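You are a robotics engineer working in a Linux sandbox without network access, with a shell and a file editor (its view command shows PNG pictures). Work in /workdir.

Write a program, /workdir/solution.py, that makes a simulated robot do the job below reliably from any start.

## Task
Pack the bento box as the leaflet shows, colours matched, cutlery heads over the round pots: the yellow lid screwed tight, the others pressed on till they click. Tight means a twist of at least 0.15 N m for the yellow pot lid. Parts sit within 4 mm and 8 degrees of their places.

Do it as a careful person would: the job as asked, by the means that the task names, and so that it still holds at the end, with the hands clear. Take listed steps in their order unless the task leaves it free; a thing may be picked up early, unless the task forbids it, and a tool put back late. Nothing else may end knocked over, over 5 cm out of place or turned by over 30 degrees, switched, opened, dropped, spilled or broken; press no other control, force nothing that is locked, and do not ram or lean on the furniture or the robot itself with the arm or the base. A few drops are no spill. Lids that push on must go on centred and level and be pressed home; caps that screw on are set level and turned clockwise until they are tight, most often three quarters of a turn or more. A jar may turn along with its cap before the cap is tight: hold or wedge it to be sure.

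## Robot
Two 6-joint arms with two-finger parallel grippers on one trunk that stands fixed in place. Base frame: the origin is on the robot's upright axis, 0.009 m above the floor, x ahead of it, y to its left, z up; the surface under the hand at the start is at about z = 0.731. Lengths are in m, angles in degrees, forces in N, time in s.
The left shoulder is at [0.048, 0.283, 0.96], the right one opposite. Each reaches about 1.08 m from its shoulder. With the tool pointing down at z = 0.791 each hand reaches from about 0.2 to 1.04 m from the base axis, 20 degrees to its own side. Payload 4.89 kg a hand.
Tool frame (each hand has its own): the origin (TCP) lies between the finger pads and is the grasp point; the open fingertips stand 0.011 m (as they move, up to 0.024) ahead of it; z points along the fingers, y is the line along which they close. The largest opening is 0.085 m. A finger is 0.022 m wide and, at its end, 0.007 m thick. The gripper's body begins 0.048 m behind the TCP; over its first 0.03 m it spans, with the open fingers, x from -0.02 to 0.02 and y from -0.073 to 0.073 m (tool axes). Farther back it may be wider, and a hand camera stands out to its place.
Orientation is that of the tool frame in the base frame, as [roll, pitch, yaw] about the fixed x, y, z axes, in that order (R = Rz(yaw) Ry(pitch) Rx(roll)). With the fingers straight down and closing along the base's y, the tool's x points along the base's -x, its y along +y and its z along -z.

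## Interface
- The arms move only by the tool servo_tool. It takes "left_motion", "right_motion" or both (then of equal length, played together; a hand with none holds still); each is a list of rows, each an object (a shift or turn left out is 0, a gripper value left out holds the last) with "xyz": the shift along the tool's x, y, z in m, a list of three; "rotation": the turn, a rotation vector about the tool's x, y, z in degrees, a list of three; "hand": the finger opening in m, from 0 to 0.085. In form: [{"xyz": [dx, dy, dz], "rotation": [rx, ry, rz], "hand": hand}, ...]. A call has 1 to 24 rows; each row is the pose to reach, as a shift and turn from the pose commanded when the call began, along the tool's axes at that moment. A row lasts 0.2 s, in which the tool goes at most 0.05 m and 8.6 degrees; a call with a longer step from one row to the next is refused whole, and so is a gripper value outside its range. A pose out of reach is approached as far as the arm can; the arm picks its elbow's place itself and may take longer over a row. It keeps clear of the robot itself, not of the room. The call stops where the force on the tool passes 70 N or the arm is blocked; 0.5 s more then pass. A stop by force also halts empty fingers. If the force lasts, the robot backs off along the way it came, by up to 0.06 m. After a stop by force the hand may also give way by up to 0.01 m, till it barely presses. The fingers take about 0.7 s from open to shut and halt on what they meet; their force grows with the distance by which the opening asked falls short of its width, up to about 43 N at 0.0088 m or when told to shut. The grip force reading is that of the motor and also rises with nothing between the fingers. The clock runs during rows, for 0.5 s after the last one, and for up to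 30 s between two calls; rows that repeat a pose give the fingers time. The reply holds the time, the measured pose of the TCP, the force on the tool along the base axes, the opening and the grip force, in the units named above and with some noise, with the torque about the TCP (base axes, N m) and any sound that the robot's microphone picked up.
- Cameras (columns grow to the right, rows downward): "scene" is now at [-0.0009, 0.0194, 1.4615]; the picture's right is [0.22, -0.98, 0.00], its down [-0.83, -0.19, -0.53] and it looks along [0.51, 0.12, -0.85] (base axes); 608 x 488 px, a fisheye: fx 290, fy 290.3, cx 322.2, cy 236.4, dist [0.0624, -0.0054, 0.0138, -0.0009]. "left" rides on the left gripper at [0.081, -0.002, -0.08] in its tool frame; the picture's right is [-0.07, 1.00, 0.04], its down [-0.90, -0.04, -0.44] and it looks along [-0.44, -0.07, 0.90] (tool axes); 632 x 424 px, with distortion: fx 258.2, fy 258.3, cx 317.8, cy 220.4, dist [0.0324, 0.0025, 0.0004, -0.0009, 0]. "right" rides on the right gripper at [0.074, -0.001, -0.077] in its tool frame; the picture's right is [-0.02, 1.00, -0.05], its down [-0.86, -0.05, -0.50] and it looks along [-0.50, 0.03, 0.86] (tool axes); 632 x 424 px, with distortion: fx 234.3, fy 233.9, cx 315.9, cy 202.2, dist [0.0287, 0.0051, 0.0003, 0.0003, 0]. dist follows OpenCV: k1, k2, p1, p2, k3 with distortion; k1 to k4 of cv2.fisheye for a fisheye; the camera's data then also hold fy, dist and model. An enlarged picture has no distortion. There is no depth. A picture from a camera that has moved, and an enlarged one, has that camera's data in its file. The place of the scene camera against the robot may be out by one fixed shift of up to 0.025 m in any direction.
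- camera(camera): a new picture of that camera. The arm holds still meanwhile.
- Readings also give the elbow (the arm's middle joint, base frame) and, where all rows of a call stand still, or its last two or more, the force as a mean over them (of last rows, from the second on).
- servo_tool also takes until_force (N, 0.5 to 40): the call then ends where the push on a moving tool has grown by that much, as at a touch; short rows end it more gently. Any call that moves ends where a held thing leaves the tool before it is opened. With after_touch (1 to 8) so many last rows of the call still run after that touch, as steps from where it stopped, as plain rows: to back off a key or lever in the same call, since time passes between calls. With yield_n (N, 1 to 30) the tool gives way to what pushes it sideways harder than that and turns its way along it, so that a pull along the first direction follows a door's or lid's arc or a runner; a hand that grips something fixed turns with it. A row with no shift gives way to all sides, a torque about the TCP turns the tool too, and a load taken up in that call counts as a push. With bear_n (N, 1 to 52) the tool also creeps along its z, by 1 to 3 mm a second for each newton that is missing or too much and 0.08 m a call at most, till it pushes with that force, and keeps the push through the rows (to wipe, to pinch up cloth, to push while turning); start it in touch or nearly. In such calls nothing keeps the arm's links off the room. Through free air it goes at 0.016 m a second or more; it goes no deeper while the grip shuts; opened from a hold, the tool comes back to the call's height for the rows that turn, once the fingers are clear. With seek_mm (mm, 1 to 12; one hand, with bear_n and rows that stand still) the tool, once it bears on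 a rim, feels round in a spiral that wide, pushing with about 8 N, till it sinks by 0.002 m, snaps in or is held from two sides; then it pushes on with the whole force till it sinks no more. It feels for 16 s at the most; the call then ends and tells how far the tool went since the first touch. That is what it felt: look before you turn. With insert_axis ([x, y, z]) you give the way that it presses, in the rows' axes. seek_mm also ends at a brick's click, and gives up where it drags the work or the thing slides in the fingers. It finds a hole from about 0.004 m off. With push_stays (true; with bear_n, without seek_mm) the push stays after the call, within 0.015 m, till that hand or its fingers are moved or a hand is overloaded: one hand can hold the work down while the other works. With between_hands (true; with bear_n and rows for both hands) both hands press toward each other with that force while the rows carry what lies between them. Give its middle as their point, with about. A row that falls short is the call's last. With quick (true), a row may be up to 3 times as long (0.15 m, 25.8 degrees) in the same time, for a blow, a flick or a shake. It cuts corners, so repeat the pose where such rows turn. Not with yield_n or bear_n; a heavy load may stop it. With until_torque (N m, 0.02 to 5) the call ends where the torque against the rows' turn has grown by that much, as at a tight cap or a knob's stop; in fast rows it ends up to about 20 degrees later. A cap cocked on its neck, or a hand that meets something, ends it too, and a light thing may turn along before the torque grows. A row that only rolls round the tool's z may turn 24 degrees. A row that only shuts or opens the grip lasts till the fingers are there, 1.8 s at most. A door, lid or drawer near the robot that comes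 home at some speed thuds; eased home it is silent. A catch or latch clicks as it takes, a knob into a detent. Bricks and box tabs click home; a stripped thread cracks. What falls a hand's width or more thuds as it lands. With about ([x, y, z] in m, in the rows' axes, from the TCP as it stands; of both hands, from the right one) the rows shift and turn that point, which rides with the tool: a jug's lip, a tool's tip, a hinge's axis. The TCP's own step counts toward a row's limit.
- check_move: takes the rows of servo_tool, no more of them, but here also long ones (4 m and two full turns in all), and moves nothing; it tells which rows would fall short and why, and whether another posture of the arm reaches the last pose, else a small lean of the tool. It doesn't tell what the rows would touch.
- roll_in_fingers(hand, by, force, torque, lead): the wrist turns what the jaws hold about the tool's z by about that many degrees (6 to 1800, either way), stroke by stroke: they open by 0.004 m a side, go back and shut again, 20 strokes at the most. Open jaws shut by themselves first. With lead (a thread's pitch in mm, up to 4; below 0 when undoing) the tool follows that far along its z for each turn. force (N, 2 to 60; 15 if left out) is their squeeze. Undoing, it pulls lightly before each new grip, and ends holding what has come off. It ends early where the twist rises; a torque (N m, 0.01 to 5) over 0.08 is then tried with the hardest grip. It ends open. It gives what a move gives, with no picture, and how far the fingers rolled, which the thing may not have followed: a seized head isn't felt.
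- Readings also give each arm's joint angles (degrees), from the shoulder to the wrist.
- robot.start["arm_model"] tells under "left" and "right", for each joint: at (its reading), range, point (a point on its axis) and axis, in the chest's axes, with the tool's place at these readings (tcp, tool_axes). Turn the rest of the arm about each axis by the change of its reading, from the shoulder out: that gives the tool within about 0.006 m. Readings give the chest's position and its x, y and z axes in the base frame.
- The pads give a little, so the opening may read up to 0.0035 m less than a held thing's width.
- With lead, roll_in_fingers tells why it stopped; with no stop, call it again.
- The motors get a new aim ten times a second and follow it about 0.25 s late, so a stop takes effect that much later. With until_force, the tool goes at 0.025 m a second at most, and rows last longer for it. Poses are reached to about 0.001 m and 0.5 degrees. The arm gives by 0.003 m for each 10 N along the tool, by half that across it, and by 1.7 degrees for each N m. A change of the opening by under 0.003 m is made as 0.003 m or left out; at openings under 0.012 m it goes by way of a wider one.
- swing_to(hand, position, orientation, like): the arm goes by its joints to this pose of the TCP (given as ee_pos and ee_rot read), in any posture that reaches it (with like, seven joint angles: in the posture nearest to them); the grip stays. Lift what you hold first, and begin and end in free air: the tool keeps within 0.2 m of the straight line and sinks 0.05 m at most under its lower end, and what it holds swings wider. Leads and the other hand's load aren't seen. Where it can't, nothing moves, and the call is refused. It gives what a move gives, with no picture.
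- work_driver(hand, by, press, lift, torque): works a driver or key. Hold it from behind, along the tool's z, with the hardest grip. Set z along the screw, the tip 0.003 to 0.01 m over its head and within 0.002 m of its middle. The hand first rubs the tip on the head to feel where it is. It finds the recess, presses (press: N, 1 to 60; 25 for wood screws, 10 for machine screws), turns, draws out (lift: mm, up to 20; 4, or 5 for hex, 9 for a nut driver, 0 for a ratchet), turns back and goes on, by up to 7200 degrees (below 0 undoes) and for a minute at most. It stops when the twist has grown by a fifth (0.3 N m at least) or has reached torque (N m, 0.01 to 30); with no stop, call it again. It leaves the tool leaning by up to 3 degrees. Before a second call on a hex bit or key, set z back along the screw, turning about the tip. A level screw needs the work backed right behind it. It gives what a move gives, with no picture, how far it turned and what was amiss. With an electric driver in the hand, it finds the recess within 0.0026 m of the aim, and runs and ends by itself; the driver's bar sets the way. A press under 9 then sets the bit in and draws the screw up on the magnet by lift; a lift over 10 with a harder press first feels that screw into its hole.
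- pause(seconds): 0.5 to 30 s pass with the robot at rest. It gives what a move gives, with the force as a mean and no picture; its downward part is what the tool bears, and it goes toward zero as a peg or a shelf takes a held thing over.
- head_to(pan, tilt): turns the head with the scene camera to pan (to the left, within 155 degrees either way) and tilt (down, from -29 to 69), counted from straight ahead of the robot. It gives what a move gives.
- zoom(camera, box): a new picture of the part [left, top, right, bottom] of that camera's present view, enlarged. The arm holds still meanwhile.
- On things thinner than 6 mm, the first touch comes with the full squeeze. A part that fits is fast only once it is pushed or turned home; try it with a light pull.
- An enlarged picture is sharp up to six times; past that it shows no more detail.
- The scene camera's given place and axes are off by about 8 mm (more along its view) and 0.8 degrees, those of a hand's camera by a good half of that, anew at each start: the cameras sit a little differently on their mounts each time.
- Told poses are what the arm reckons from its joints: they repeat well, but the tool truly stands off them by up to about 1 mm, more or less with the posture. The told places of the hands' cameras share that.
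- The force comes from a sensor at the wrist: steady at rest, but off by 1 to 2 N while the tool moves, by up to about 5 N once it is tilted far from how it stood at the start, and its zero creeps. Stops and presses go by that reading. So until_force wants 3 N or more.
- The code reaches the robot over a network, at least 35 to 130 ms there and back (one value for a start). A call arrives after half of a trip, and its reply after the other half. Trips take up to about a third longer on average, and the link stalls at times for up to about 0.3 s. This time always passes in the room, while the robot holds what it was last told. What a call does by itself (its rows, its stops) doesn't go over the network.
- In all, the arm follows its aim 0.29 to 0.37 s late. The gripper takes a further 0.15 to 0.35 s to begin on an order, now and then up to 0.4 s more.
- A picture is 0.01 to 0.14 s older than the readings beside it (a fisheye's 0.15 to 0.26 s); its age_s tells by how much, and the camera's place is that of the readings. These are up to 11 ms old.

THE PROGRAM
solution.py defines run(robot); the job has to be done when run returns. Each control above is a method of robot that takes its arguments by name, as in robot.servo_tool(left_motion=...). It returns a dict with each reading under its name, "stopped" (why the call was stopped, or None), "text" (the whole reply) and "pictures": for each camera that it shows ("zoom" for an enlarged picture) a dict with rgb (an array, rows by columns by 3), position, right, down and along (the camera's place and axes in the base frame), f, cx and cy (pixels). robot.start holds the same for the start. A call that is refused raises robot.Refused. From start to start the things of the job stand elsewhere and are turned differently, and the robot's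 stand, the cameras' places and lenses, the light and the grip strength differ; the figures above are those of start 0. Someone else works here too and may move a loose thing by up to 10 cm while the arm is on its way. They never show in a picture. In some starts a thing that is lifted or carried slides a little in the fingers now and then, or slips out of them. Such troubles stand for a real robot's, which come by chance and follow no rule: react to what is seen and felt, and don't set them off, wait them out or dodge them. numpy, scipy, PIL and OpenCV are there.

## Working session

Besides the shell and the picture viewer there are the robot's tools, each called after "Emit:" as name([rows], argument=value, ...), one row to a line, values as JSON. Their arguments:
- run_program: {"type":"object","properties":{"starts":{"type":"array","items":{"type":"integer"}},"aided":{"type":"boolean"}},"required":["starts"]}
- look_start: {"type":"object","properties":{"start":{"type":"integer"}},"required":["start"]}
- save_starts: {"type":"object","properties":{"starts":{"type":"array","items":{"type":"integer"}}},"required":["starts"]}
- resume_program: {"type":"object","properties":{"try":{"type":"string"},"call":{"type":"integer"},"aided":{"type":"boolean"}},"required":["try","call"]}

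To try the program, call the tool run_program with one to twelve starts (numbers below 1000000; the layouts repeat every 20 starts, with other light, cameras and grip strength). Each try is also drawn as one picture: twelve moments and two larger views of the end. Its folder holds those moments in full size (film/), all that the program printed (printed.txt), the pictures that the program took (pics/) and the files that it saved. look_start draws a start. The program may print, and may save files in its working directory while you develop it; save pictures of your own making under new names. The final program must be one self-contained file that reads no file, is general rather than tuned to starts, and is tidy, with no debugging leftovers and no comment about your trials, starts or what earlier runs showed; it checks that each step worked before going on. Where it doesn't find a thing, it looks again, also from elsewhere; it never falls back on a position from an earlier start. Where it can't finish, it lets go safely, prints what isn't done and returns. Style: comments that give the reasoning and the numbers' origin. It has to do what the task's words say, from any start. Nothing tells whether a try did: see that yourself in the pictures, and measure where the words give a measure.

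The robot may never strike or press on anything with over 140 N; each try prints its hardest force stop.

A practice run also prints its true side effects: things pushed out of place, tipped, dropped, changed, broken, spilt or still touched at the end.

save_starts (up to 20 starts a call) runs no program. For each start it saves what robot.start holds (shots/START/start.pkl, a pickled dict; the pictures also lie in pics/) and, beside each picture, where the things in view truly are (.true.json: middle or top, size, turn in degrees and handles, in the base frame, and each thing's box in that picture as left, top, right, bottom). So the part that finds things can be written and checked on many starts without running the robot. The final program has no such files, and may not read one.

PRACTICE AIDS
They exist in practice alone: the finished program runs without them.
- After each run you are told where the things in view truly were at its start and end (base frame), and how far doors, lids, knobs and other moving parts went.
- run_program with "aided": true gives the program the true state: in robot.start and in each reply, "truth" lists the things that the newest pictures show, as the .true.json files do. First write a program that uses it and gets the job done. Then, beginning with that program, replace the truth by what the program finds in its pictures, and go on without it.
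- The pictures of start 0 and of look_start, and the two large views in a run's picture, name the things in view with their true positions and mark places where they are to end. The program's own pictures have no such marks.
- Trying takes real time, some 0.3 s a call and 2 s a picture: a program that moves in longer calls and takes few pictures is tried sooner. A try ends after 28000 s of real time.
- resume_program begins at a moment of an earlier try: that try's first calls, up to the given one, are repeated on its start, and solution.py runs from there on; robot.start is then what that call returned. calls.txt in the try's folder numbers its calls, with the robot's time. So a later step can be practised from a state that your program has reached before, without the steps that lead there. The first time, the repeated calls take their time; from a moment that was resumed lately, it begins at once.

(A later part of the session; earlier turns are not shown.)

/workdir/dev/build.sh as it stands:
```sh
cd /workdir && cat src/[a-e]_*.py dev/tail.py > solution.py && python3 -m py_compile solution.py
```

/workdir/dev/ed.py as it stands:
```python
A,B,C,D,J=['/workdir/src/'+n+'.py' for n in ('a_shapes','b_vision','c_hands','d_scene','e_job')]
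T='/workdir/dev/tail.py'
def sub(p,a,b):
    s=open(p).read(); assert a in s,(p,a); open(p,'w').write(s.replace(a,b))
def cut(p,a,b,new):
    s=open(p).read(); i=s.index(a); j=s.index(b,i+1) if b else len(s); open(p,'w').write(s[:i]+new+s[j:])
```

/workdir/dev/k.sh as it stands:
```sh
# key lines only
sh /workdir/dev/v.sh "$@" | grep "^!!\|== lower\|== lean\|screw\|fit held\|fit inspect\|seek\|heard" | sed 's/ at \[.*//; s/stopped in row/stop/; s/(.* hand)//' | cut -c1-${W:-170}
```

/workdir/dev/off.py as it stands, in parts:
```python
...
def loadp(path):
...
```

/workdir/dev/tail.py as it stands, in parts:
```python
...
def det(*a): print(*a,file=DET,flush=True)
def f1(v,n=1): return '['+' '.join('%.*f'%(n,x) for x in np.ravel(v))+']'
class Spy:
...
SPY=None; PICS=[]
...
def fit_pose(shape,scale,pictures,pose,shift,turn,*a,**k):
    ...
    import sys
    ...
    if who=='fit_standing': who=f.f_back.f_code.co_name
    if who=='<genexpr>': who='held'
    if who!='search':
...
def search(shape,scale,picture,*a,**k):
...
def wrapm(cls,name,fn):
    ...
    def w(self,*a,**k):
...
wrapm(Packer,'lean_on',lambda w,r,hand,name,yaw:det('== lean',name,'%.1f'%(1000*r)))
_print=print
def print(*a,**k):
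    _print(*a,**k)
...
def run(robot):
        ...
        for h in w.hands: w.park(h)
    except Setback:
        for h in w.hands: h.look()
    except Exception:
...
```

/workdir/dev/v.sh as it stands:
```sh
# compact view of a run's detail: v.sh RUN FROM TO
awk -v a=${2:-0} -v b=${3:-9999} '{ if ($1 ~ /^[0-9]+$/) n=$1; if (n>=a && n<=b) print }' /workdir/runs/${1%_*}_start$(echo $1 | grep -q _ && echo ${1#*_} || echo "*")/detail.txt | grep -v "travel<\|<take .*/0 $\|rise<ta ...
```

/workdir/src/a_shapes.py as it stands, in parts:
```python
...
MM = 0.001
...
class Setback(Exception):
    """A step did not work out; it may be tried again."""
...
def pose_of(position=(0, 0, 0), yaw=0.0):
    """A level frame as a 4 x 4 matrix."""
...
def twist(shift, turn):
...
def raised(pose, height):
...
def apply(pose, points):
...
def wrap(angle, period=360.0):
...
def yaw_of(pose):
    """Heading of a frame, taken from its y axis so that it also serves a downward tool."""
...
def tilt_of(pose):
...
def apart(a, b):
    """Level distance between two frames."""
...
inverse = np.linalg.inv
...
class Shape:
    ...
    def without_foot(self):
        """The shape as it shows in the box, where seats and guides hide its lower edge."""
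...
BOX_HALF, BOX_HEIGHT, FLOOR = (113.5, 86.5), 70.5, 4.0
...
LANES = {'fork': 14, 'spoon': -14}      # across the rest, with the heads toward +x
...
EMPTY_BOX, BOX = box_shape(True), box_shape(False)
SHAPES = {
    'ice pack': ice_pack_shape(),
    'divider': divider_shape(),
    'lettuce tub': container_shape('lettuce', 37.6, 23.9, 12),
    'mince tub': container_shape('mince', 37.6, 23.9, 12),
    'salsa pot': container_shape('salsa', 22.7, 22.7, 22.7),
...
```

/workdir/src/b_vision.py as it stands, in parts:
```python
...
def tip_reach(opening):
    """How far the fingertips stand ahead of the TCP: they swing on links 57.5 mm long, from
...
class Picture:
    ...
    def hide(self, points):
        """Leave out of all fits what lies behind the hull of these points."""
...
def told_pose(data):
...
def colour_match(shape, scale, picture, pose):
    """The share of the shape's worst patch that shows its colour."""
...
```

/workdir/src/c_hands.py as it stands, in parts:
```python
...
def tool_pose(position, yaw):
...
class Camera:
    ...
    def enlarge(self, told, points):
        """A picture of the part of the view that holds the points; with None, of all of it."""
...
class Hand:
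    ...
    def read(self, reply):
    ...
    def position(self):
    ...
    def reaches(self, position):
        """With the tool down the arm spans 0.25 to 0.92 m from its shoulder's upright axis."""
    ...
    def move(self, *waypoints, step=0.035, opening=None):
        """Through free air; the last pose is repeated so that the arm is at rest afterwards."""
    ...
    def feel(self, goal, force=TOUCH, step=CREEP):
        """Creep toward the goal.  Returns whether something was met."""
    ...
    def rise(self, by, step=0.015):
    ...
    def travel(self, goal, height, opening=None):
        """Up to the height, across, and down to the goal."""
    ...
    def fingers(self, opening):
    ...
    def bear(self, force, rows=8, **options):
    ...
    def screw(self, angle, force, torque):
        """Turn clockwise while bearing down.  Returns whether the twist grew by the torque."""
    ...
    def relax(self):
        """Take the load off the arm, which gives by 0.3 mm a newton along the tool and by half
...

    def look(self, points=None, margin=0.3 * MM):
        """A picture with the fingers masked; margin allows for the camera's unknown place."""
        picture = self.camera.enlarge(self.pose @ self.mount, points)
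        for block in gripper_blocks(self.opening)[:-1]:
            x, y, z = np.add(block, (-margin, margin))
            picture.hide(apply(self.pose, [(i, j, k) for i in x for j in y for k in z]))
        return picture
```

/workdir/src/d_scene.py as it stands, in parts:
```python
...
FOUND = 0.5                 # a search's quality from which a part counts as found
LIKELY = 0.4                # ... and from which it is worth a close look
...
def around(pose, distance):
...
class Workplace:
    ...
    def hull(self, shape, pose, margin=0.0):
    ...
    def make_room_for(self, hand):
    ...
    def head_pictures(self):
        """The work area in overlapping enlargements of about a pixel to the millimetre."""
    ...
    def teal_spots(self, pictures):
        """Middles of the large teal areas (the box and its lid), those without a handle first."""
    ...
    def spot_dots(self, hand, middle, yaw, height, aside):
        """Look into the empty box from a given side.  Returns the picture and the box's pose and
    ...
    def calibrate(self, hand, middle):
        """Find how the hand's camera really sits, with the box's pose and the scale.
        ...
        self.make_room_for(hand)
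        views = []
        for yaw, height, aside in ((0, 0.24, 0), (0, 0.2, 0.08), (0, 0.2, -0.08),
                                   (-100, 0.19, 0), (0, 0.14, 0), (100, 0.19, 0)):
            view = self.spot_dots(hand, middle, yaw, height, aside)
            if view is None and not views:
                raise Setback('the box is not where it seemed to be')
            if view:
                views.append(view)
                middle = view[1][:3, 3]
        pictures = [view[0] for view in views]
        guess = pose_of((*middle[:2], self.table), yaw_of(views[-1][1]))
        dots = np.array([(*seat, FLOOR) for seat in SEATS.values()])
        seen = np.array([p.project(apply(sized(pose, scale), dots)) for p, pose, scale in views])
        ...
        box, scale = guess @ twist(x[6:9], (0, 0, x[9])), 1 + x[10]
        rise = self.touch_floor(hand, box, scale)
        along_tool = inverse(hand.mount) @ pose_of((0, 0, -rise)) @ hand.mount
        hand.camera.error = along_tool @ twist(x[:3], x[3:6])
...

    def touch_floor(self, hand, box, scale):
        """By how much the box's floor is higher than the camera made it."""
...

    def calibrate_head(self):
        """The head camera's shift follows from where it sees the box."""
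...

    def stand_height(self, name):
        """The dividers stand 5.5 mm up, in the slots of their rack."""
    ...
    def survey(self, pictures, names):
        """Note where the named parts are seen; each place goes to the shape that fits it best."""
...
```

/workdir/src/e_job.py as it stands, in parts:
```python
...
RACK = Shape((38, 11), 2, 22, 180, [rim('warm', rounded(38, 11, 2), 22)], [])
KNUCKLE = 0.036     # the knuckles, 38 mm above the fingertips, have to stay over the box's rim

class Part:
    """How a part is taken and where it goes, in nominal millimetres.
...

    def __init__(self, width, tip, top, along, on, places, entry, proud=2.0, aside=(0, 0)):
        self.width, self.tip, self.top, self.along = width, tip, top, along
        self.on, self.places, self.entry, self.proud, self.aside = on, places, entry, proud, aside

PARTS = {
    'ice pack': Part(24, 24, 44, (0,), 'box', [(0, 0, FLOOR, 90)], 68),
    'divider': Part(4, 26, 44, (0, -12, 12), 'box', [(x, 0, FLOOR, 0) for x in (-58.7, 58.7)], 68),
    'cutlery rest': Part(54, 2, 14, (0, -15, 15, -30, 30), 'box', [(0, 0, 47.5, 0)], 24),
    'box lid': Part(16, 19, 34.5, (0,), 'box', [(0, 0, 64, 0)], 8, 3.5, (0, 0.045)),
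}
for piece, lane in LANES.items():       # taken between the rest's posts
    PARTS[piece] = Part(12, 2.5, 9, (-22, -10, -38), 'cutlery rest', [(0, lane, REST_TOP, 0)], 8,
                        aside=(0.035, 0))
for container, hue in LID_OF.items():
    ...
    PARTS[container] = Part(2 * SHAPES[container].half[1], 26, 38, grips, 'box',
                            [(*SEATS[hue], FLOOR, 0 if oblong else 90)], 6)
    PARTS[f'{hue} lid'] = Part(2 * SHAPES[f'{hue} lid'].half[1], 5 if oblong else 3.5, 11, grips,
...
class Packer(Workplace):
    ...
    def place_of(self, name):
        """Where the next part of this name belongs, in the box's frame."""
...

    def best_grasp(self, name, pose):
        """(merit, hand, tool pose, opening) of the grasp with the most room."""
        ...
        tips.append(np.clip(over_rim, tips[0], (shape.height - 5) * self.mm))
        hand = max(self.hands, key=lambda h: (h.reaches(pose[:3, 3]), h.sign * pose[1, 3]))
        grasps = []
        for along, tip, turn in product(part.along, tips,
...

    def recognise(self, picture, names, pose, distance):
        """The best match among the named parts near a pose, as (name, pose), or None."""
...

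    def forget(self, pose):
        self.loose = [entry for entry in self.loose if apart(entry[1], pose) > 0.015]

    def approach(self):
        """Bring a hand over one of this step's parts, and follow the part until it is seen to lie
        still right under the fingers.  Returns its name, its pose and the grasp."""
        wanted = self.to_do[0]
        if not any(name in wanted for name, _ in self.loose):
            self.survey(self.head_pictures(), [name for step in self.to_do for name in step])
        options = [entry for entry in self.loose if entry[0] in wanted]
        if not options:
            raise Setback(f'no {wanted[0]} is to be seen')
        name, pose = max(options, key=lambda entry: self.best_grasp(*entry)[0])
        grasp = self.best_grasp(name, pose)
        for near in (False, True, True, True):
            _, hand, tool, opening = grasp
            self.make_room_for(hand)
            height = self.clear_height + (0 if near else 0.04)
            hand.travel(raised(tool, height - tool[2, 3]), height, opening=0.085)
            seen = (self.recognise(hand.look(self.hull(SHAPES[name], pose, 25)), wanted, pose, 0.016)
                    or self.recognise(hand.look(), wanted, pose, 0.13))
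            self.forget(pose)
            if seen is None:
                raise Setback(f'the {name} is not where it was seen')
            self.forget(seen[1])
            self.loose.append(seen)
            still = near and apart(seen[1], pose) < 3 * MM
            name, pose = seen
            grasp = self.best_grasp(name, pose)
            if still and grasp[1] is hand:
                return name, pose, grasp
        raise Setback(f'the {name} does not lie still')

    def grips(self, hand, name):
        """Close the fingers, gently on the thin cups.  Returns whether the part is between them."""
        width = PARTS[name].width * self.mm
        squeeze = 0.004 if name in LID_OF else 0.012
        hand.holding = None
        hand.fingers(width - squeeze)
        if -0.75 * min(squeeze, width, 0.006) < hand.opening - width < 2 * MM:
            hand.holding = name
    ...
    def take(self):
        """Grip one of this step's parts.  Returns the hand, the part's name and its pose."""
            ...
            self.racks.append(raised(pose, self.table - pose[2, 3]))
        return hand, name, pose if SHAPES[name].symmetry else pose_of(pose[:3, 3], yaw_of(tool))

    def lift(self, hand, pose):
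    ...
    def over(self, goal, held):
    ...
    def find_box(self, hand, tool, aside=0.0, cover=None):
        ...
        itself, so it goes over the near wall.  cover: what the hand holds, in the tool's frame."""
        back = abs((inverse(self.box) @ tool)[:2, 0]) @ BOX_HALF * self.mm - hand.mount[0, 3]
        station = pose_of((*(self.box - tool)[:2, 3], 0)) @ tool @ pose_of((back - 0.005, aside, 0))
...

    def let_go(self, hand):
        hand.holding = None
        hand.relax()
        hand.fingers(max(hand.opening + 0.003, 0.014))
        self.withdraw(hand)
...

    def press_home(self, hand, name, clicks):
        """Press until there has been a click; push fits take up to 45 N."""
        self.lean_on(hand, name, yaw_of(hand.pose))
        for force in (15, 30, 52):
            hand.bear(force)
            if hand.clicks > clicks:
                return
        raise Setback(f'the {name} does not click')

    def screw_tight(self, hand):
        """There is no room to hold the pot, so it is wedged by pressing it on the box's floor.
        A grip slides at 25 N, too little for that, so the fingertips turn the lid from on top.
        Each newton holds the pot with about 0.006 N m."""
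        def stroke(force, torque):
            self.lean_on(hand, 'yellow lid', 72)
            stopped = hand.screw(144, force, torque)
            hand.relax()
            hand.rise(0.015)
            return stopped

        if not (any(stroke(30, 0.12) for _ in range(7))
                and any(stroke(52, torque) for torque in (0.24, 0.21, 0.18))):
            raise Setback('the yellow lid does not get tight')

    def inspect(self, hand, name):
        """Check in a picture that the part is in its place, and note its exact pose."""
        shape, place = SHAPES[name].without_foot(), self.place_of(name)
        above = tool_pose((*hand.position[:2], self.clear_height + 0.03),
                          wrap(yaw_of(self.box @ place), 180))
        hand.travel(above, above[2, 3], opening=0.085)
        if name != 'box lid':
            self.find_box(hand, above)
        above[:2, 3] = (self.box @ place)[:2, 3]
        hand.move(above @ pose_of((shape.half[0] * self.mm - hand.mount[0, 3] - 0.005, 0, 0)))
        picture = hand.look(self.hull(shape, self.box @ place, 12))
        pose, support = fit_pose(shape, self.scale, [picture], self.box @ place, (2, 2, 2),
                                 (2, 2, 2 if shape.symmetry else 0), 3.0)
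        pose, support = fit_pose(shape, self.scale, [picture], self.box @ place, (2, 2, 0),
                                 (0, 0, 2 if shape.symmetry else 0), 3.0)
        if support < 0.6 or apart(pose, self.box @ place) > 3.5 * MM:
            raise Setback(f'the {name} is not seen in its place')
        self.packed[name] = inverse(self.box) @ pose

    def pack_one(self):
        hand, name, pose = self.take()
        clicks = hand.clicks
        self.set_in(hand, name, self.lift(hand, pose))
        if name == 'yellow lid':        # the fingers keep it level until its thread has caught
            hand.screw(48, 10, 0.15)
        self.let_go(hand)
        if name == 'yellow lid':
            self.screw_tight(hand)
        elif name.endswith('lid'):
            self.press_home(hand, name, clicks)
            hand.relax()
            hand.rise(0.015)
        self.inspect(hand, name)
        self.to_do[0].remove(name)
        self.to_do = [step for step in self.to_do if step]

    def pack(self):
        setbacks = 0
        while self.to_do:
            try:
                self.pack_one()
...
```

View /tmp/m.png

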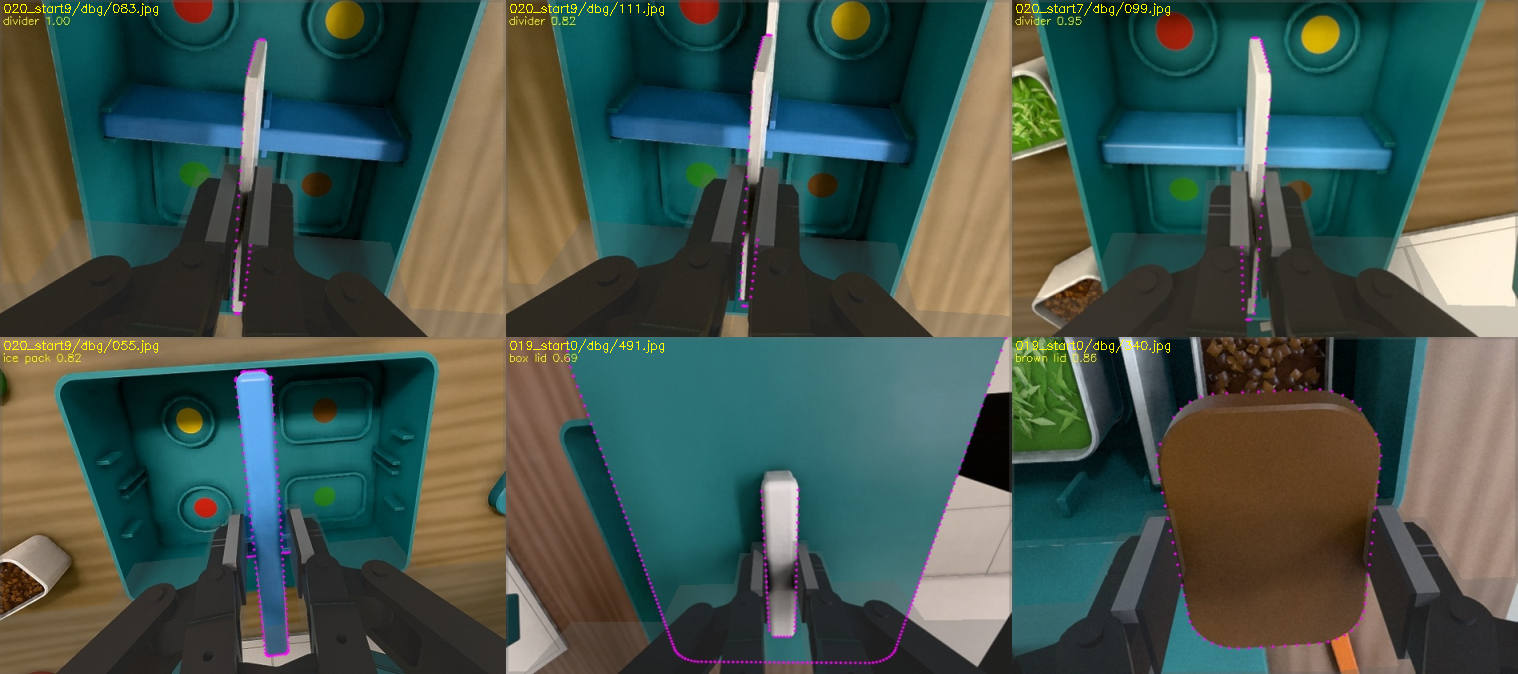

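```bash
cd /workdir; W=200 sh dev/v.sh 020_4 452 516 | sed 's/stopped in row/stop/; s/the [a-z]* tool went since the first touch//; s/<lower<set_in//' | grep -v "move<\|search\|let_go"; python3 - <<'E'
exec(open('/workdir/dev/off.py').read())
ims=[]
for n in (438,466,482,516):
    im=loadp(f'runs/020_start4/dbg/{n}.pkl').D['data']['rgb']
    ims.append(cv2.resize(im[:,200:440,::-1],None,fx=1.7,fy=1.7,interpolation=cv2.INTER_CUBIC))
cv2.imwrite('/tmp/m.png',np.hstack(ims))
E
```

```text
 452 fit find_box box 1.00 d [0.4 0.2 -0.2] [0.0 0.0 -0.1] at [591.8 75.9 746.4] 104.6
 454 fit sight cutlery rest 1.00 d [-0.9 -0.1 0.0] [0.0 0.0 0.1] at [592.5 74.8 794.7] 104.5
 455 fit held spoon 0.98 d [0.1 0.2 -0.1] [0.0 0.0 0.0] at [597.1 113.1 829.3] 104.4
 455 fit held spoon 1.00 d [0.1 0.2 -0.8] [0.0 0.5 -0.0] at [597.1 113.1 828.7] 104.4
457 l feel 5 p [612.0 56.2 840.7] [179.9 -0.1 104.4] F [-0.1 0.3 0.1] T [-0.06 -0.02 0.00] w 11.9/29 
458 l feel 10 p [611.8 56.4 830.4] [179.9 -0.1 104.4] F [0.1 -0.1 0.8] T [-0.05 0.00 0.00] w 11.9/29 stop 10 
== lower spoon True off [-0.1 -0.3 -1.2] [-0.1 0.1 0.1]
 464 fit find_box box 0.89 d [-0.2 -0.3 -0.2] [0.0 0.0 0.1] at [592.1 75.7 746.3] 104.7
 466 fit inspect spoon 0.92 d [0.4 0.1 1.0] [-1.1 0.2 -0.2] at [606.3 78.5 803.1] 104.5
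 466 fit inspect spoon 0.88 d [0.2 0.3 0.0] [0.0 0.0 -0.2] at [606.2 78.4 802.1] 104.4
==== state 466 left [['fork']] cpu 48
== approach fork [386.3 453.8 746.5] -84.1 merit 8.2 room 142.6
 473 fit take fork 0.98 d [-1.1 -0.2 -0.2] [0.0 0.0 0.0] at [386.0 454.8 746.4] -84.1
475 l fingers<grips<take 2 p [384.0 476.0 773.2] [179.7 0.0 96.0] F [0.5 0.7 1.5] T [0.00 0.05 -0.02] w 11.9/28 
 480 fit find_box box 0.96 d [0.5 0.4 -0.1] [0.0 0.0 -0.1] at [591.5 76.1 746.4] 104.6
 482 fit sight cutlery rest 0.82 d [-0.0 -0.6 0.0] [0.0 0.0 -0.3] at [592.8 75.2 794.7] 104.3
 483 fit held fork 0.89 d [0.3 -0.3 0.0] [-0.0 0.0 -0.0] at [587.0 38.8 830.2] 104.4
 483 fit held fork 0.90 d [-0.9 -0.2 -1.5] [-0.0 -0.5 -0.1] at [587.2 37.5 828.6] 104.3
485 l feel 5 p [584.9 49.6 840.1] [-180.0 -0.2 -75.6] F [0.1 0.0 0.5] T [-0.03 0.03 0.00] w 11.9/29 
486 l feel 10 p [584.9 49.5 836.1] [-180.0 -0.3 -75.6] F [0.0 0.3 1.7] T [-0.12 0.03 -0.01] w 11.9/29 stop 6 (
487 l bear 8 {'bear_n': 8, 'seek_mm': 2} p [585.2 49.9 833.6] [-179.8 -1.2 -76.5] F [-1.2 -0.9 7.3] T [-0.13 0.12 0.01] w 11.9/28 : [0.0, 0.0007, -
== lower fork False off [-0.1 -0.9 -4.9] [0.2 1.2 0.8]
 490 fit find_box box 1.00 d [-1.0 -1.0 -0.3] [0.0 0.0 -0.0] at [592.8 75.4 746.2] 104.6
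 492 fit sight cutlery rest 0.90 d [0.0 0.0 0.0] [0.0 0.0 -0.1] at [594.1 74.5 794.7] 104.1
 493 fit held fork 0.84 d [-0.5 0.1 -0.4] [-0.0 0.1 -0.1] at [589.4 35.7 829.4] 104.0
 493 fit held fork 0.86 d [-1.7 0.0 0.3] [-0.0 0.2 -0.2] at [589.7 34.5 830.0] 104.0
495 l feel 5 p [584.8 50.2 840.0] [-179.9 0.3 -75.8] F [-0.3 0.6 0.3] T [-0.12 -0.03 0.01] w 11.9/29 
496 l feel 10 p [585.4 48.6 834.9] [-179.9 0.1 -75.8] F [-0.2 0.4 2.2] T [-0.17 -0.04 -0.01] w 11.9/29 stop 7 (
497 l bear 8 {'bear_n': 8, 'seek_mm': 2} p [586.7 50.0 833.6] [-179.8 -0.9 -75.7] F [-0.8 1.2 7.3] T [-0.07 0.05 -0.12] w 11.9/29 : [0.001, 0.0008,
== lower fork False off [-0.3 -1.2 -4.5] [0.2 1.0 -0.0]
 500 fit find_box box 0.99 d [-0.6 -0.5 -0.2] [0.0 0.0 -0.4] at [593.4 74.9 746.3] 104.2
 502 fit sight cutlery rest 0.90 d [-0.0 0.0 0.0] [0.0 0.0 0.3] at [594.7 74.0 794.7] 104.0
 503 fit held fork 0.83 d [-0.2 0.0 -0.2] [-0.0 0.1 0.0] at [589.0 36.8 829.5] 103.8
 503 fit held fork 0.88 d [-1.2 0.1 -0.6] [0.0 0.9 0.1] at [589.2 35.8 829.2] 103.9
505 l feel 5 p [586.5 48.9 840.6] [179.9 1.4 -76.1] F [0.1 0.4 0.9] T [-0.07 0.02 0.01] w 11.9/29 
506 l feel 10 p [586.3 49.8 835.3] [179.9 1.0 -76.1] F [0.0 0.4 1.6] T [-0.09 -0.01 0.00] w 11.9/29 stop 7 (
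507 l bear 8 {'bear_n': 8, 'seek_mm': 2} p [586.2 51.0 829.5] [179.9 1.9 -75.9] F [0.5 1.0 2.0] T [-0.17 0.06 0.00] w 11.9/29 : [-0.0001, 0.0012, -
== lower fork True off [-1.3 -0.4 -0.2] [-0.1 -0.9 -0.0]
 514 fit find_box box 0.86 d [-0.2 -0.5 -0.3] [0.0 0.0 -0.0] at [594.0 74.8 746.3] 104.2
 516 fit inspect fork 0.98 d [2.0 0.3 -0.2] [-0.7 1.0 0.0] at [580.8 72.4 801.9] 104.0
 516 fit inspect fork 0.95 d [2.2 0.3 0.0] [0.0 0.0 0.0] at [580.7 72.5 802.1] 104.1
==== state 516 left [['box lid']] cpu 48
```

View /tmp/m.png

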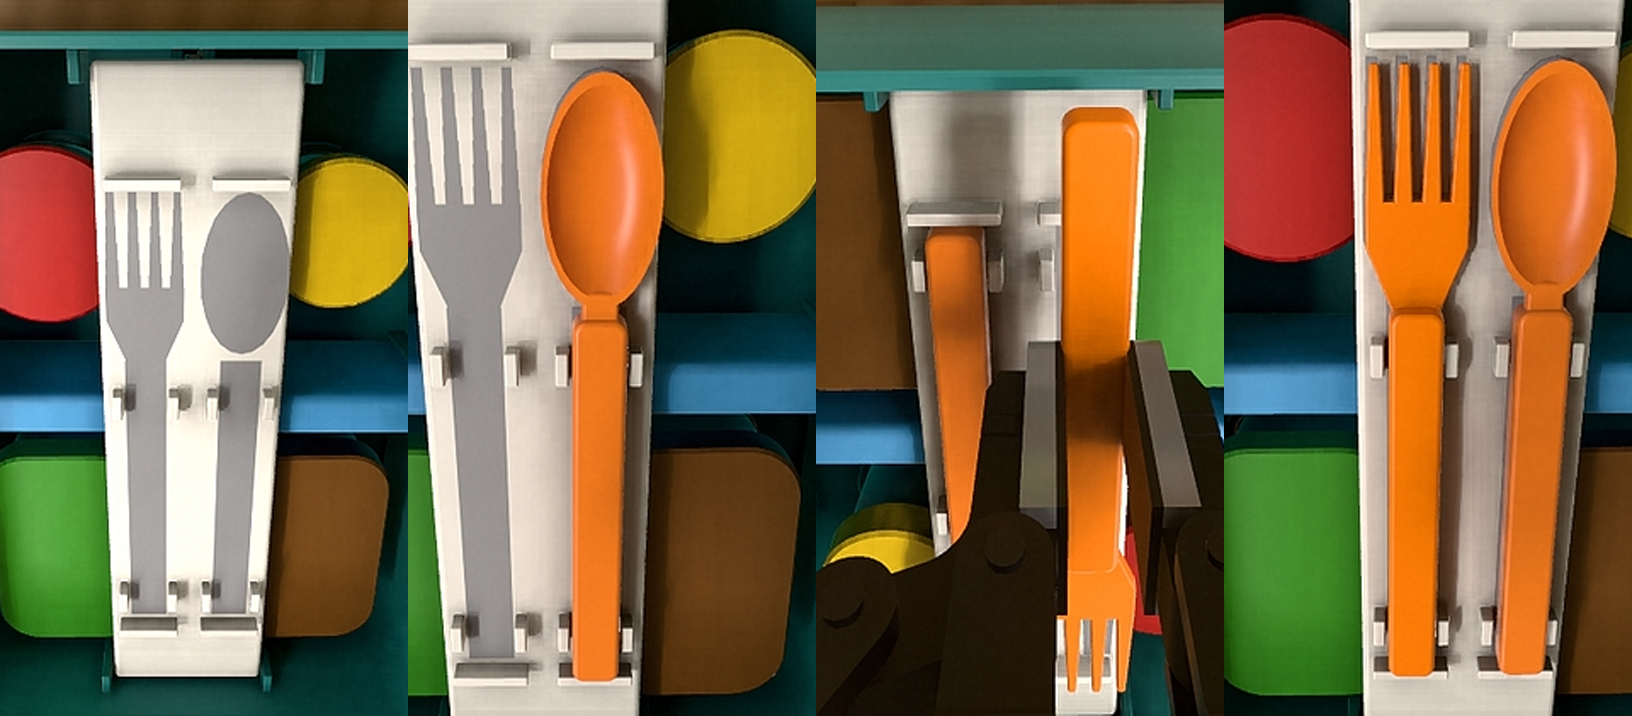

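```bash
cd /workdir; cat > /tmp/e.py <<'E'
exec(open('dev/ed.py').read())
# calibration: touch between the views, so that a moved box is noticed
cut(D,"        views = []\n","        pictures = [view[0]","""        views = []
        for yaw, height, aside in ((0, 0.24, 0), (0, 0.2, 0.08), (0, 0.2, -0.08),
                                   (-100, 0.19, 0), (0, 0.14, 0), (100, 0.19, 0)):
            if yaw > 0:     # the last view then shows that the box has stood still meanwhile
                floor = self.touch_floor(hand, views[-1][1])
            view = self.spot_dots(hand, middle, yaw, height, aside)
            if view is None and not views:
                raise Setback('the box is not where it seemed to be')
            if view:
                views.append(view)
                middle = view[1][:3, 3]
""")
sub(D,"        rise = self.touch_floor(hand, box, scale)\n","        rise = floor - FLOOR * scale * MM - box[2, 3]\n")
cut(D,"    def touch_floor(","    def calibrate_head(",'''    def touch_floor(self, hand, box):
        """The height of the box's floor."""
        above = tool_pose((*box[:2, 3], self.clear_height + 0.02), wrap(yaw_of(box) + 90, 180))
        hand.move(above, opening=0.03)
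        met = hand.feel(raised(above, -0.08), step=5 * MM)
        met = met or hand.feel(raised(above, -0.14), 3.0, 1.5 * MM)
        floor = hand.position[2] - tip_reach(0.03)
        hand.move(above)
        if not met or abs(floor - box[2, 3]) > 0.035:
            raise Setback("the box's floor was not felt")
        return floor

    def box_guesses(self):
        """Where the box may be: where it was, where the head sees teal, or anywhere ahead."""
        if self.box is not None:
            yield self.box[:3, 3]
        for count in (1, 2, 3):
            yield from self.teal_spots(self.head_pictures())[:count]
        yield from (np.array((x, y, 0)) for x in (0.5, 0.66) for y in (0, 0.2, -0.2))

    def set_up(self):
        scales = []
        for hand in self.hands:
            for middle in self.box_guesses():
                try:
                    scales.append(self.calibrate(hand, middle))
                    break
                except Setback as setback:
                    print(f'{setback}; looking again')
            else:
                raise Setback('the empty box was not found')
        self.scale = np.mean(scales)
        pictures = self.head_pictures()
        self.calibrate_head()
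        self.survey(pictures, SHAPES)

''')
sub(D,"    def stand_height(",'''    def spot_box(self, pictures):
        """Find the box anew after it has been moved."""
        found = [entry for picture in pictures for entry in search(
            BOX, self.scale, picture, around(self.box, 0.14), self.table, step=6.0)]
        quality, pose = max(found, key=lambda entry: entry[0], default=(0, None))
        if quality > FOUND:
            self.note_box(pose)
        return quality > FOUND

    def note_box(self, pose):
        """Its outline is the same both ways round; the way that the dots showed is kept."""
        self.box = pose_of((*pose[:2, 3], self.table),
                           yaw_of(self.box) + wrap(yaw_of(pose) - yaw_of(self.box), 180))

    def stand_height(''')
sub(J,"KNUCKLE = 0.036","""# Where a part that caught on its guides is tried next (mm, tool axes): steps of about its play.
NUDGES = [(0, 0.9), (0, -0.9), (1.4, 0), (-1.4, 0), (1.4, 0.9), (-1.4, -0.9), (1.4, -0.9),
          (-1.4, 0.9), (2.8, 0), (-2.8, 0)]
KNUCKLE = 0.036""")
sub(J,"entry, proud=2.0, aside","entry, proud, aside")
sub(J,"[(0, 0, FLOOR, 90)], 68)","[(0, 0, FLOOR, 90)], 68, 14)")
sub(J,"""'divider': Part(4, 26, 44, (0, -12, 12), 'box', [(x, 0, FLOOR, 0) for x in (-58.7, 58.7)], 68),""","""'divider': Part(4, 26, 44, (0, -12, 12), 'box', [(x, 0, FLOOR, 0) for x in (-58.7, 58.7)],
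                    68, 14),""")
sub(J,"[(0, 0, 47.5, 0)], 24)","[(0, 0, 47.5, 0)], 24, 3.5)")
sub(J,"""REST_TOP, 0)], 8,
                        aside=(0.035, 0))""","""REST_TOP, 0)],
                        8, 3.5, (0.035, 0))""")
sub(J,"0 if oblong else 90)], 6)","0 if oblong else 90)], 6, 2.5)")
cut(J,"    def forget(","    def grips(",'''    def forget(self, pose):
        self.loose = [entry for entry in self.loose if apart(entry[1], pose) > 0.015]

    def wanted(self):
        """This step's parts whose places are known."""
        return [entry for entry in self.loose if entry[0] in self.to_do[0]]

    def look_from_above(self, spot, heights):
        """Look for this step's parts round a spot, with the nearer hand's camera."""
        hand = self.hand_for(spot)
        self.make_room_for(hand)
        hand.travel(tool_pose((*spot[:2, 3], self.clear_height + 0.07), 0), self.clear_height,
                    opening=0.085)
        picture = hand.look()
        seen = self.recognise(picture, self.to_do[0], spot, 0.17, heights)
        if seen:
            self.forget(seen[1])
            self.loose.append(seen)

    def look_about(self):
        """Look for this step's parts: with the head, then in the box, then all over the table."""
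        pictures = self.head_pictures()
        self.spot_box(pictures)
        self.survey(pictures, {name for step in self.to_do for name in step})
        if not self.wanted():
            levels = {0, FLOOR, 34, 42, 48, 55}     # the floor and what may stand on it
            self.look_from_above(self.box, [self.table + level * self.mm for level in levels])
        for y, x in product((-0.15, -0.42, 0.15, 0.42), (0.43, 0.66)):
            if not self.wanted():
                self.look_from_above(pose_of((x, y, 0)), [self.stand_height(self.to_do[0][0])])

    def approach(self):
        """Bring a hand over one of this step's parts, and follow the part until it is seen to lie
        still right under the fingers.  Returns its name, its pose and the grasp."""
        if not self.wanted():
            self.look_about()
        if not self.wanted():
            raise Setback(f'no {self.to_do[0][0]} is to be seen')
        name, pose = max(self.wanted(), key=lambda entry: self.best_grasp(*entry)[0])
        grasp = self.best_grasp(name, pose)
        for near in (False, True, True, True):
            _, hand, tool, opening = grasp
            self.make_room_for(hand)
            height = self.clear_height + (0 if near else 0.04)
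            hand.travel(raised(tool, height - tool[2, 3]), height, opening=0.085)
            picture = hand.look(self.hull(SHAPES[name], pose, 25))
            seen = (self.recognise(picture, self.to_do[0], pose, 0.016, [pose[2, 3]])
                    or self.recognise(hand.look(), self.to_do[0], pose, 0.13, [pose[2, 3]]))
            self.forget(pose)
            if seen is None:
                raise Setback(f'the {name} is not where it was seen')
            self.forget(seen[1])
            self.loose.append(seen)
            still = near and apart(seen[1], pose) < 3 * MM
            name, pose = seen
            grasp = self.best_grasp(name, pose)
            if still and grasp[1] is hand:
                return name, pose, grasp
        raise Setback(f'the {name} does not lie still')

''')
cut(J,"    def recognise(","    def forget(",'''    def recognise(self, picture, names, pose, distance, heights):
        """The best match near a pose among the named parts, as (name, pose), or None."""
        found = [(quality, name, raised(place, z - place[2, 3]))
                 for name, z in product(sorted(set(names)), heights)
                 for quality, place in search(SHAPES[name], self.scale, picture,
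                                              around(pose, distance), z)
                 if name not in self.packed or apart(place, self.box @ self.packed[name]) > 0.02]
        quality, name, place = max(found, key=lambda entry: entry[0], default=(0, None, None))
        return (name, place) if quality > FOUND else None

''')
sub(J,"""        hand = max(self.hands, key=lambda h: (h.reaches(pose[:3, 3]), h.sign * pose[1, 3]))
""","""        hand = self.hand_for(pose)
""")
sub(J,"    def best_grasp(",'''    def hand_for(self, pose):
        return max(self.hands, key=lambda hand: (hand.reaches(pose[:3, 3]), hand.sign * pose[1, 3]))

    def best_grasp(''')
sub(J,"""        self.forget(pose)
        if name == 'divider':""","""        self.forget(pose)
        pose = pose_of((*seen[:2, 3], pose[2, 3]), yaw_of(seen if SHAPES[name].symmetry else tool))
        if name == 'divider':""")
sub(J,"return hand, name, pose if SHAPES[name].symmetry else pose_of(pose[:3, 3], yaw_of(tool))","return hand, name, pose")
cut(J,"        back = abs((inverse","    def let_go(",'''        for _ in range(2):
            back = abs((inverse(self.box) @ tool)[:2, 0]) @ BOX_HALF * self.mm - hand.mount[0, 3]
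            station = pose_of((*(self.box - tool)[:2, 3], 0)) @ tool
            hand.travel(station @ pose_of((back - 0.005, aside, 0)), station[2, 3])
            picture = hand.look(self.hull(BOX, self.box, 15), cover=cover)
            pose, support = fit_pose(BOX, self.scale, [picture], self.box, (2, 2, 0.3), (0, 0, 2))
            if support > 0.6:
                self.note_box(pose)
                return picture
            self.spot_box([hand.look(cover=cover), self.head.enlarge(
                told_pose(self.head.lens), self.hull(BOX, self.box, 120))])
        raise Setback('the box is not where it was')

    def sight_held(self, hand, name, held):
        """The part's pose in the hand.  It can slide and swivel between the pads, but hardly move
        across them; a larger move is believed only where it fits the picture clearly better."""
        shape = SHAPES[name]
        picture = hand.look(self.hull(shape, hand.pose @ held, 14))

        def fit(slide, drop=0.0, swivel=0.0):
            guess = hand.pose @ twist((0, 0, drop * MM), (0, np.radians(swivel), 0)) @ held
            return fit_pose(shape, self.scale, [picture], guess, (max(slide, 0.5), 0.4, slide),
                            (0.1, slide / 2, 0.2 if shape.symmetry else 0), pivot=hand.pose)

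        pose, support = fit(0.2)
        for drop, swivel in ((0, 0), (6, 0), (3, 6), (3, -6), (3, 12), (3, -12), (12, 0)):
            if support < 0.92:
                other = fit(5, drop, swivel)
                pose, support = other if other[1] > support + 0.06 else (pose, support)
        if support < FOUND:
            raise Setback(f'the {name} is not seen in the fingers')
        return inverse(hand.pose) @ pose

    def sight(self, hand, name, held):
        """From over the rim, measure the box, what the part goes on, and the held part."""
        part, cover = PARTS[name], self.hull(SHAPES[name], held, 4)
        pictures = [self.find_box(hand, self.over(self.goal_for(hand, name, held), held),
                                  part.aside[1], cover)]
        if part.on != 'box':
            hover = self.over(self.goal_for(hand, name, held, yaw_of(hand.pose)), held)
            hand.move(hover @ pose_of((*part.aside, 0)))
            base, pose = SHAPES[part.on].without_foot(), self.box @ self.packed[part.on]
            pictures.append(hand.look(self.hull(base, pose, 12), cover=cover))
            for picture, other in product(pictures, self.packed.keys() & LANES.keys()):
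                picture.hide(self.hull(SHAPES[other], self.box @ self.packed[other], -1))
            pose, support = fit_pose(base, self.scale, pictures, pose, (1, 1, 0),
                                     (0, 0, 1 if base.symmetry else 0), 3.0)
            if support > LIKELY:
                self.packed[part.on] = inverse(self.box) @ pose
        return self.sight_held(hand, name, held)

    def lower(self, hand, goal, part, seek):
        """Lower the held part until it stands.  If it catches on its guides, it is lifted and
        tried a little aside, or with seek slid about on them.  Returns whether it got down."""
        def down():
            return hand.position[2] - goal[2, 3] < part.proud * self.mm

        if not hand.feel(raised(goal, part.entry * self.mm + 3 * MM), step=4 * MM):
            hand.feel(raised(goal, -3 * MM), step=1.5 * MM)
        if seek and not down():
            hand.bear(8, seek_mm=4)
        for nudge in NUDGES:
            if not down():
                aside = goal @ pose_of(np.multiply((*nudge, 0), MM))
                height = hand.position[2] - goal[2, 3] + 4 * MM
                hand.move(raised(hand.aim, 3 * MM), raised(aside, height))
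                hand.feel(raised(aside, -3 * MM), step=1.5 * MM)
        return down()

    def set_in(self, hand, name, held):
        for attempt in range(3):
            held = self.sight(hand, name, held)
            goal = self.goal_for(hand, name, held, yaw_of(hand.pose))
            hover = self.over(goal, held)
            hand.move(hover, step=0.02)
            if self.lower(hand, goal, PARTS[name], seek=attempt > 0):
                return
            hand.move(hover, step=0.008)
        raise Setback(f'the {name} does not go in')

    def put_back(self, hand, name, tool):
        """Set the held part down where it was taken."""
        hand.travel(raised(tool, 0.03), self.clear_height + 0.03)
        hand.feel(raised(tool, -3 * MM))
        if name == 'divider':
            self.lower(hand, tool, PARTS[name], seek=True)

''')
cut(J,"    def press_home(","    def inspect(",'''    def press_home(self, hand, name, clicks):
        """Press until the lid has clicked, or at least has sunk as it does then.  Push fits take
        up to 45 N."""
        height = self.lean_on(hand, name, yaw_of(hand.pose))
        for force in (15, 30, 52):
            hand.bear(force)
            if hand.clicks > clicks:
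                break
        hand.lift_off()
        if hand.clicks == clicks:
            sunk = height - self.lean_on(hand, name, yaw_of(hand.pose))
            hand.lift_off()
            if sunk < 0.9 * MM:
                raise Setback(f'the {name} does not click')

    def screw_tight(self, hand):
        """There is no room to hold the pot, so it is wedged by pressing it on the box's floor.
        A grip slides at 25 N, too little for that, so the fingertips turn the lid from on top.
        Each newton holds the pot with about 0.006 N m."""
        def stroke(force, torque):
            heights.append(self.lean_on(hand, 'yellow lid', 72))
            stopped = hand.screw(144, force, torque)
            hand.lift_off()
            return stopped

        heights = []
        if not (any(stroke(30, 0.12) and heights[-1] < 2.5 * MM for _ in range(8))
                and any(stroke(52, torque) for torque in (0.24, 0.24, 0.21, 0.18, 0.16))):
            raise Setback('the yellow lid does not get tight')

''')
cut(J,"    def inspect(",None,'''    def inspect(self, hand, name):
        """Check in a picture that the part is in its place, and note its exact pose."""
        shape, place = SHAPES[name].without_foot(), self.place_of(name)
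        for side, turn in enumerate((0, 90)):
            above = tool_pose((*hand.position[:2], self.clear_height + 0.03),
                              wrap(yaw_of(self.box @ place) + turn, 180))
            hand.travel(above, above[2, 3], opening=0.085)
            if name != 'box lid':
                self.find_box(hand, above)
            above[:2, 3] = (self.box @ place)[:2, 3]
            hand.move(above @ pose_of((shape.half[side] * self.mm - hand.mount[0, 3] - 0.005, 0, 0)))
            picture = hand.look(self.hull(shape, self.box @ place, 12))
            pose, support = fit_pose(shape, self.scale, [picture], self.box @ place, (2, 2, 0),
                                     (0, 0, 2 if shape.symmetry else 0), 3.0)
            if (support > 0.6 and apart(pose, self.box @ place) < 3.5 * MM
                    and colour_match(shape, self.scale, picture, pose) > FOUND):
                self.packed[name] = inverse(self.box) @ pose
                return
        raise Setback(f'the {name} is not seen in its place')

    def pack_one(self):
        hand, name, pose = self.take()
        grasp, clicks = hand.pose, hand.clicks
        try:
            self.set_in(hand, name, self.lift(hand, pose))
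            if name == 'yellow lid':    # the fingers keep it level until its thread has caught
                hand.screw(48, 8, 0.15)
        except Setback:
            if self.grips(hand, name):
                self.put_back(hand, name, grasp)
            self.let_go(hand, name)
            below = hand.pose @ inverse(grasp) @ pose
            self.loose.append((name, pose_of((*below[:2, 3], pose[2, 3]), yaw_of(below))))
            raise
        self.let_go(hand, name)
        if name == 'yellow lid':
            self.screw_tight(hand)
        elif name.endswith('lid'):
            self.press_home(hand, name, clicks)
        self.inspect(hand, name)
        self.to_do[0].remove(name)
        self.to_do = [step for step in self.to_do if step]

    def pack(self):
        setbacks = 0
        while self.to_do:
            try:
                self.pack_one()
                setbacks = 0
            except Setback as setback:
                setbacks += 1
                if setbacks == PATIENCE:
                    raise
                print(f'{setback}; trying again')
                for hand in self.hands:
                    self.withdraw(hand)
''')
sub(J,"KNUCKLE = 0.036","PATIENCE = 4        # setbacks in a row after which the job is given up\nKNUCKLE = 0.036")
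sub(J,"""    def let_go(self, hand):""","""    def let_go(self, hand, name):""")
sub(J,"max(hand.opening + 0.003, 0.014)","max(PARTS[name].width * self.mm + 0.003, 0.014)")
sub(J,"""        hand.travel(raised(tool, 0.03), self.clear_height + 0.03)
        hand.feel(raised(tool, -3 * MM))
        if name == 'divider':
            self.lower(hand, tool, PARTS[name], seek=True)
""","""        above = raised(tool, self.carry_height - self.table)
        hand.travel(above, above[2, 3])
        self.lower(hand, tool, PARTS[name], seek=False)
""")
sub(C,"""    def look(self, points=None, margin=0.3 * MM):
        \"\"\"A picture with the fingers masked; margin allows for the camera's unknown place.\"\"\"
""","""    def lift_off(self):
        self.relax()
        self.rise(0.015)

    def look(self, points=None, margin=0.3 * MM, cover=None):
        \"\"\"A picture with the fingers masked, and cover, the hull of what they hold.  margin allows
        for the camera's unknown place.\"\"\"
""")
sub(C,"""for k in z]))
        return picture""","""for k in z]))
        if cover is not None:
            picture.hide(apply(self.pose, cover))
        return picture""")
sub(T,"_print=print\n","""TN={'spoon':'travel spoon','fork':'travel fork','green lid':'green tub lid','brown lid':'brown tub lid','red lid':'red pot lid','yellow lid':'yellow pot lid','box lid':'bento lid'}
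def truly(name,near):
    c=[t for t in SPY.truth or [] if t['name']==TN.get(name,name)]
    return min(c,key=lambda t:np.linalg.norm(np.array(t['centre'])-near)) if c else None
def sh(w,r,hand,name,held):
    mid=(0,0,{'box lid':18.1}.get(name,SHAPES[name].height/2)*w.mm)
    a,b=apply(held,mid),apply(r,mid); t=truly(name,hand.position)
    det('== held',name,'seen',f1(1000*(b-a)),'tilt %.1f'%tilt_of(hand.pose@r),*(('true',f1(1000*(apply(inverse(hand.pose),t['centre'])-a)),t['tilt']) if t else ()))
wrapm(Packer,'sight_held',sh)
_print=print
""")
sub(T,"if who=='<genexpr>': who='held'","if who=='fit': who='held'")
sub(T,"""    except Setback:
""","""    except Setback as e:
        print('gave up:',e)
""")
E
python3 /tmp/e.py; sh dev/build.sh; cat > dev/sum.py <<'E'
# one line per part
import sys,re,glob
for d in sorted(glob.glob('/workdir/runs/%s*'%sys.argv[1].replace('_','_start'))):
    print('##',d.split('/')[-1]); cur=[]; n=0; nud=0; hs=[]; ln=[]
    for l in open(d+'/detail.txt'):
        l=re.sub(' +',' ',l.strip()); m=re.match(r'(\d+) ',l)
        if m: n=int(m[1])
        if l.startswith('scale'): print(l[:26], l.count(';')+1)
        elif l.startswith('== approach'): cur.append('%d %s room %s'%(n,l[12:l.index('[')-1],l.split()[-1]))
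        elif ' fit held ' in l: hs.append(re.search(r'(\d\.\d\d) d',l)[1])
        elif l.startswith('== held'):
            t=l[l.index('seen'):]; v=[abs(float(x)) for x in re.findall(r'-?\d+\.?\d*',t)]
            cur.append('held %s/%s'%(hs[0],max(hs))+(' '+t if max(v)>1.4 else '')); hs=[]
        elif 'move<lower' in l: nud+=1
        elif 'seek_mm' in l: cur.append('SEEK')
        elif l.startswith('== lower'): cur.append('%s%s'%('NUDGES %d '%nud if nud else '',re.search(r'(True|False) off \[.*?\]',l)[0].replace('True off ',''))); nud=0
        elif l.startswith('== lean'): cur.append('h'+l.split()[-1])
        elif 'heard' in l: cur.append(l[l.index('heard')+7:][:12]+str(re.findall(r"bear_n': (\d+)",l)))
        elif "'bear_n': 52, 'until" in l: cur.append('T'+re.search(r"torque': ([\d.]+)",l)[1]+('ok' if 'torque grew' in l else 'NO'))
        elif ' fit inspect ' in l: cur.append('insp '+re.search(r'(\d\.\d\d d \[\S+ \S+)',l)[1].replace('d [',''))
        elif ' fit find_box ' in l or ' fit sight ' in l or ' fit take ' in l:
            s=float(re.search(r'(\d\.\d\d) d',l)[1])
            if s<0.7: cur.append('LOW %s'%l[:l.index(' d ')])
        elif l.startswith('!!!!') or l.startswith('==== state'):
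            if cur: print('  ',' | '.join(cur))
            cur=[]
            if l[0]=='!': print(l[:90])
E
```

```text
(no output)
```

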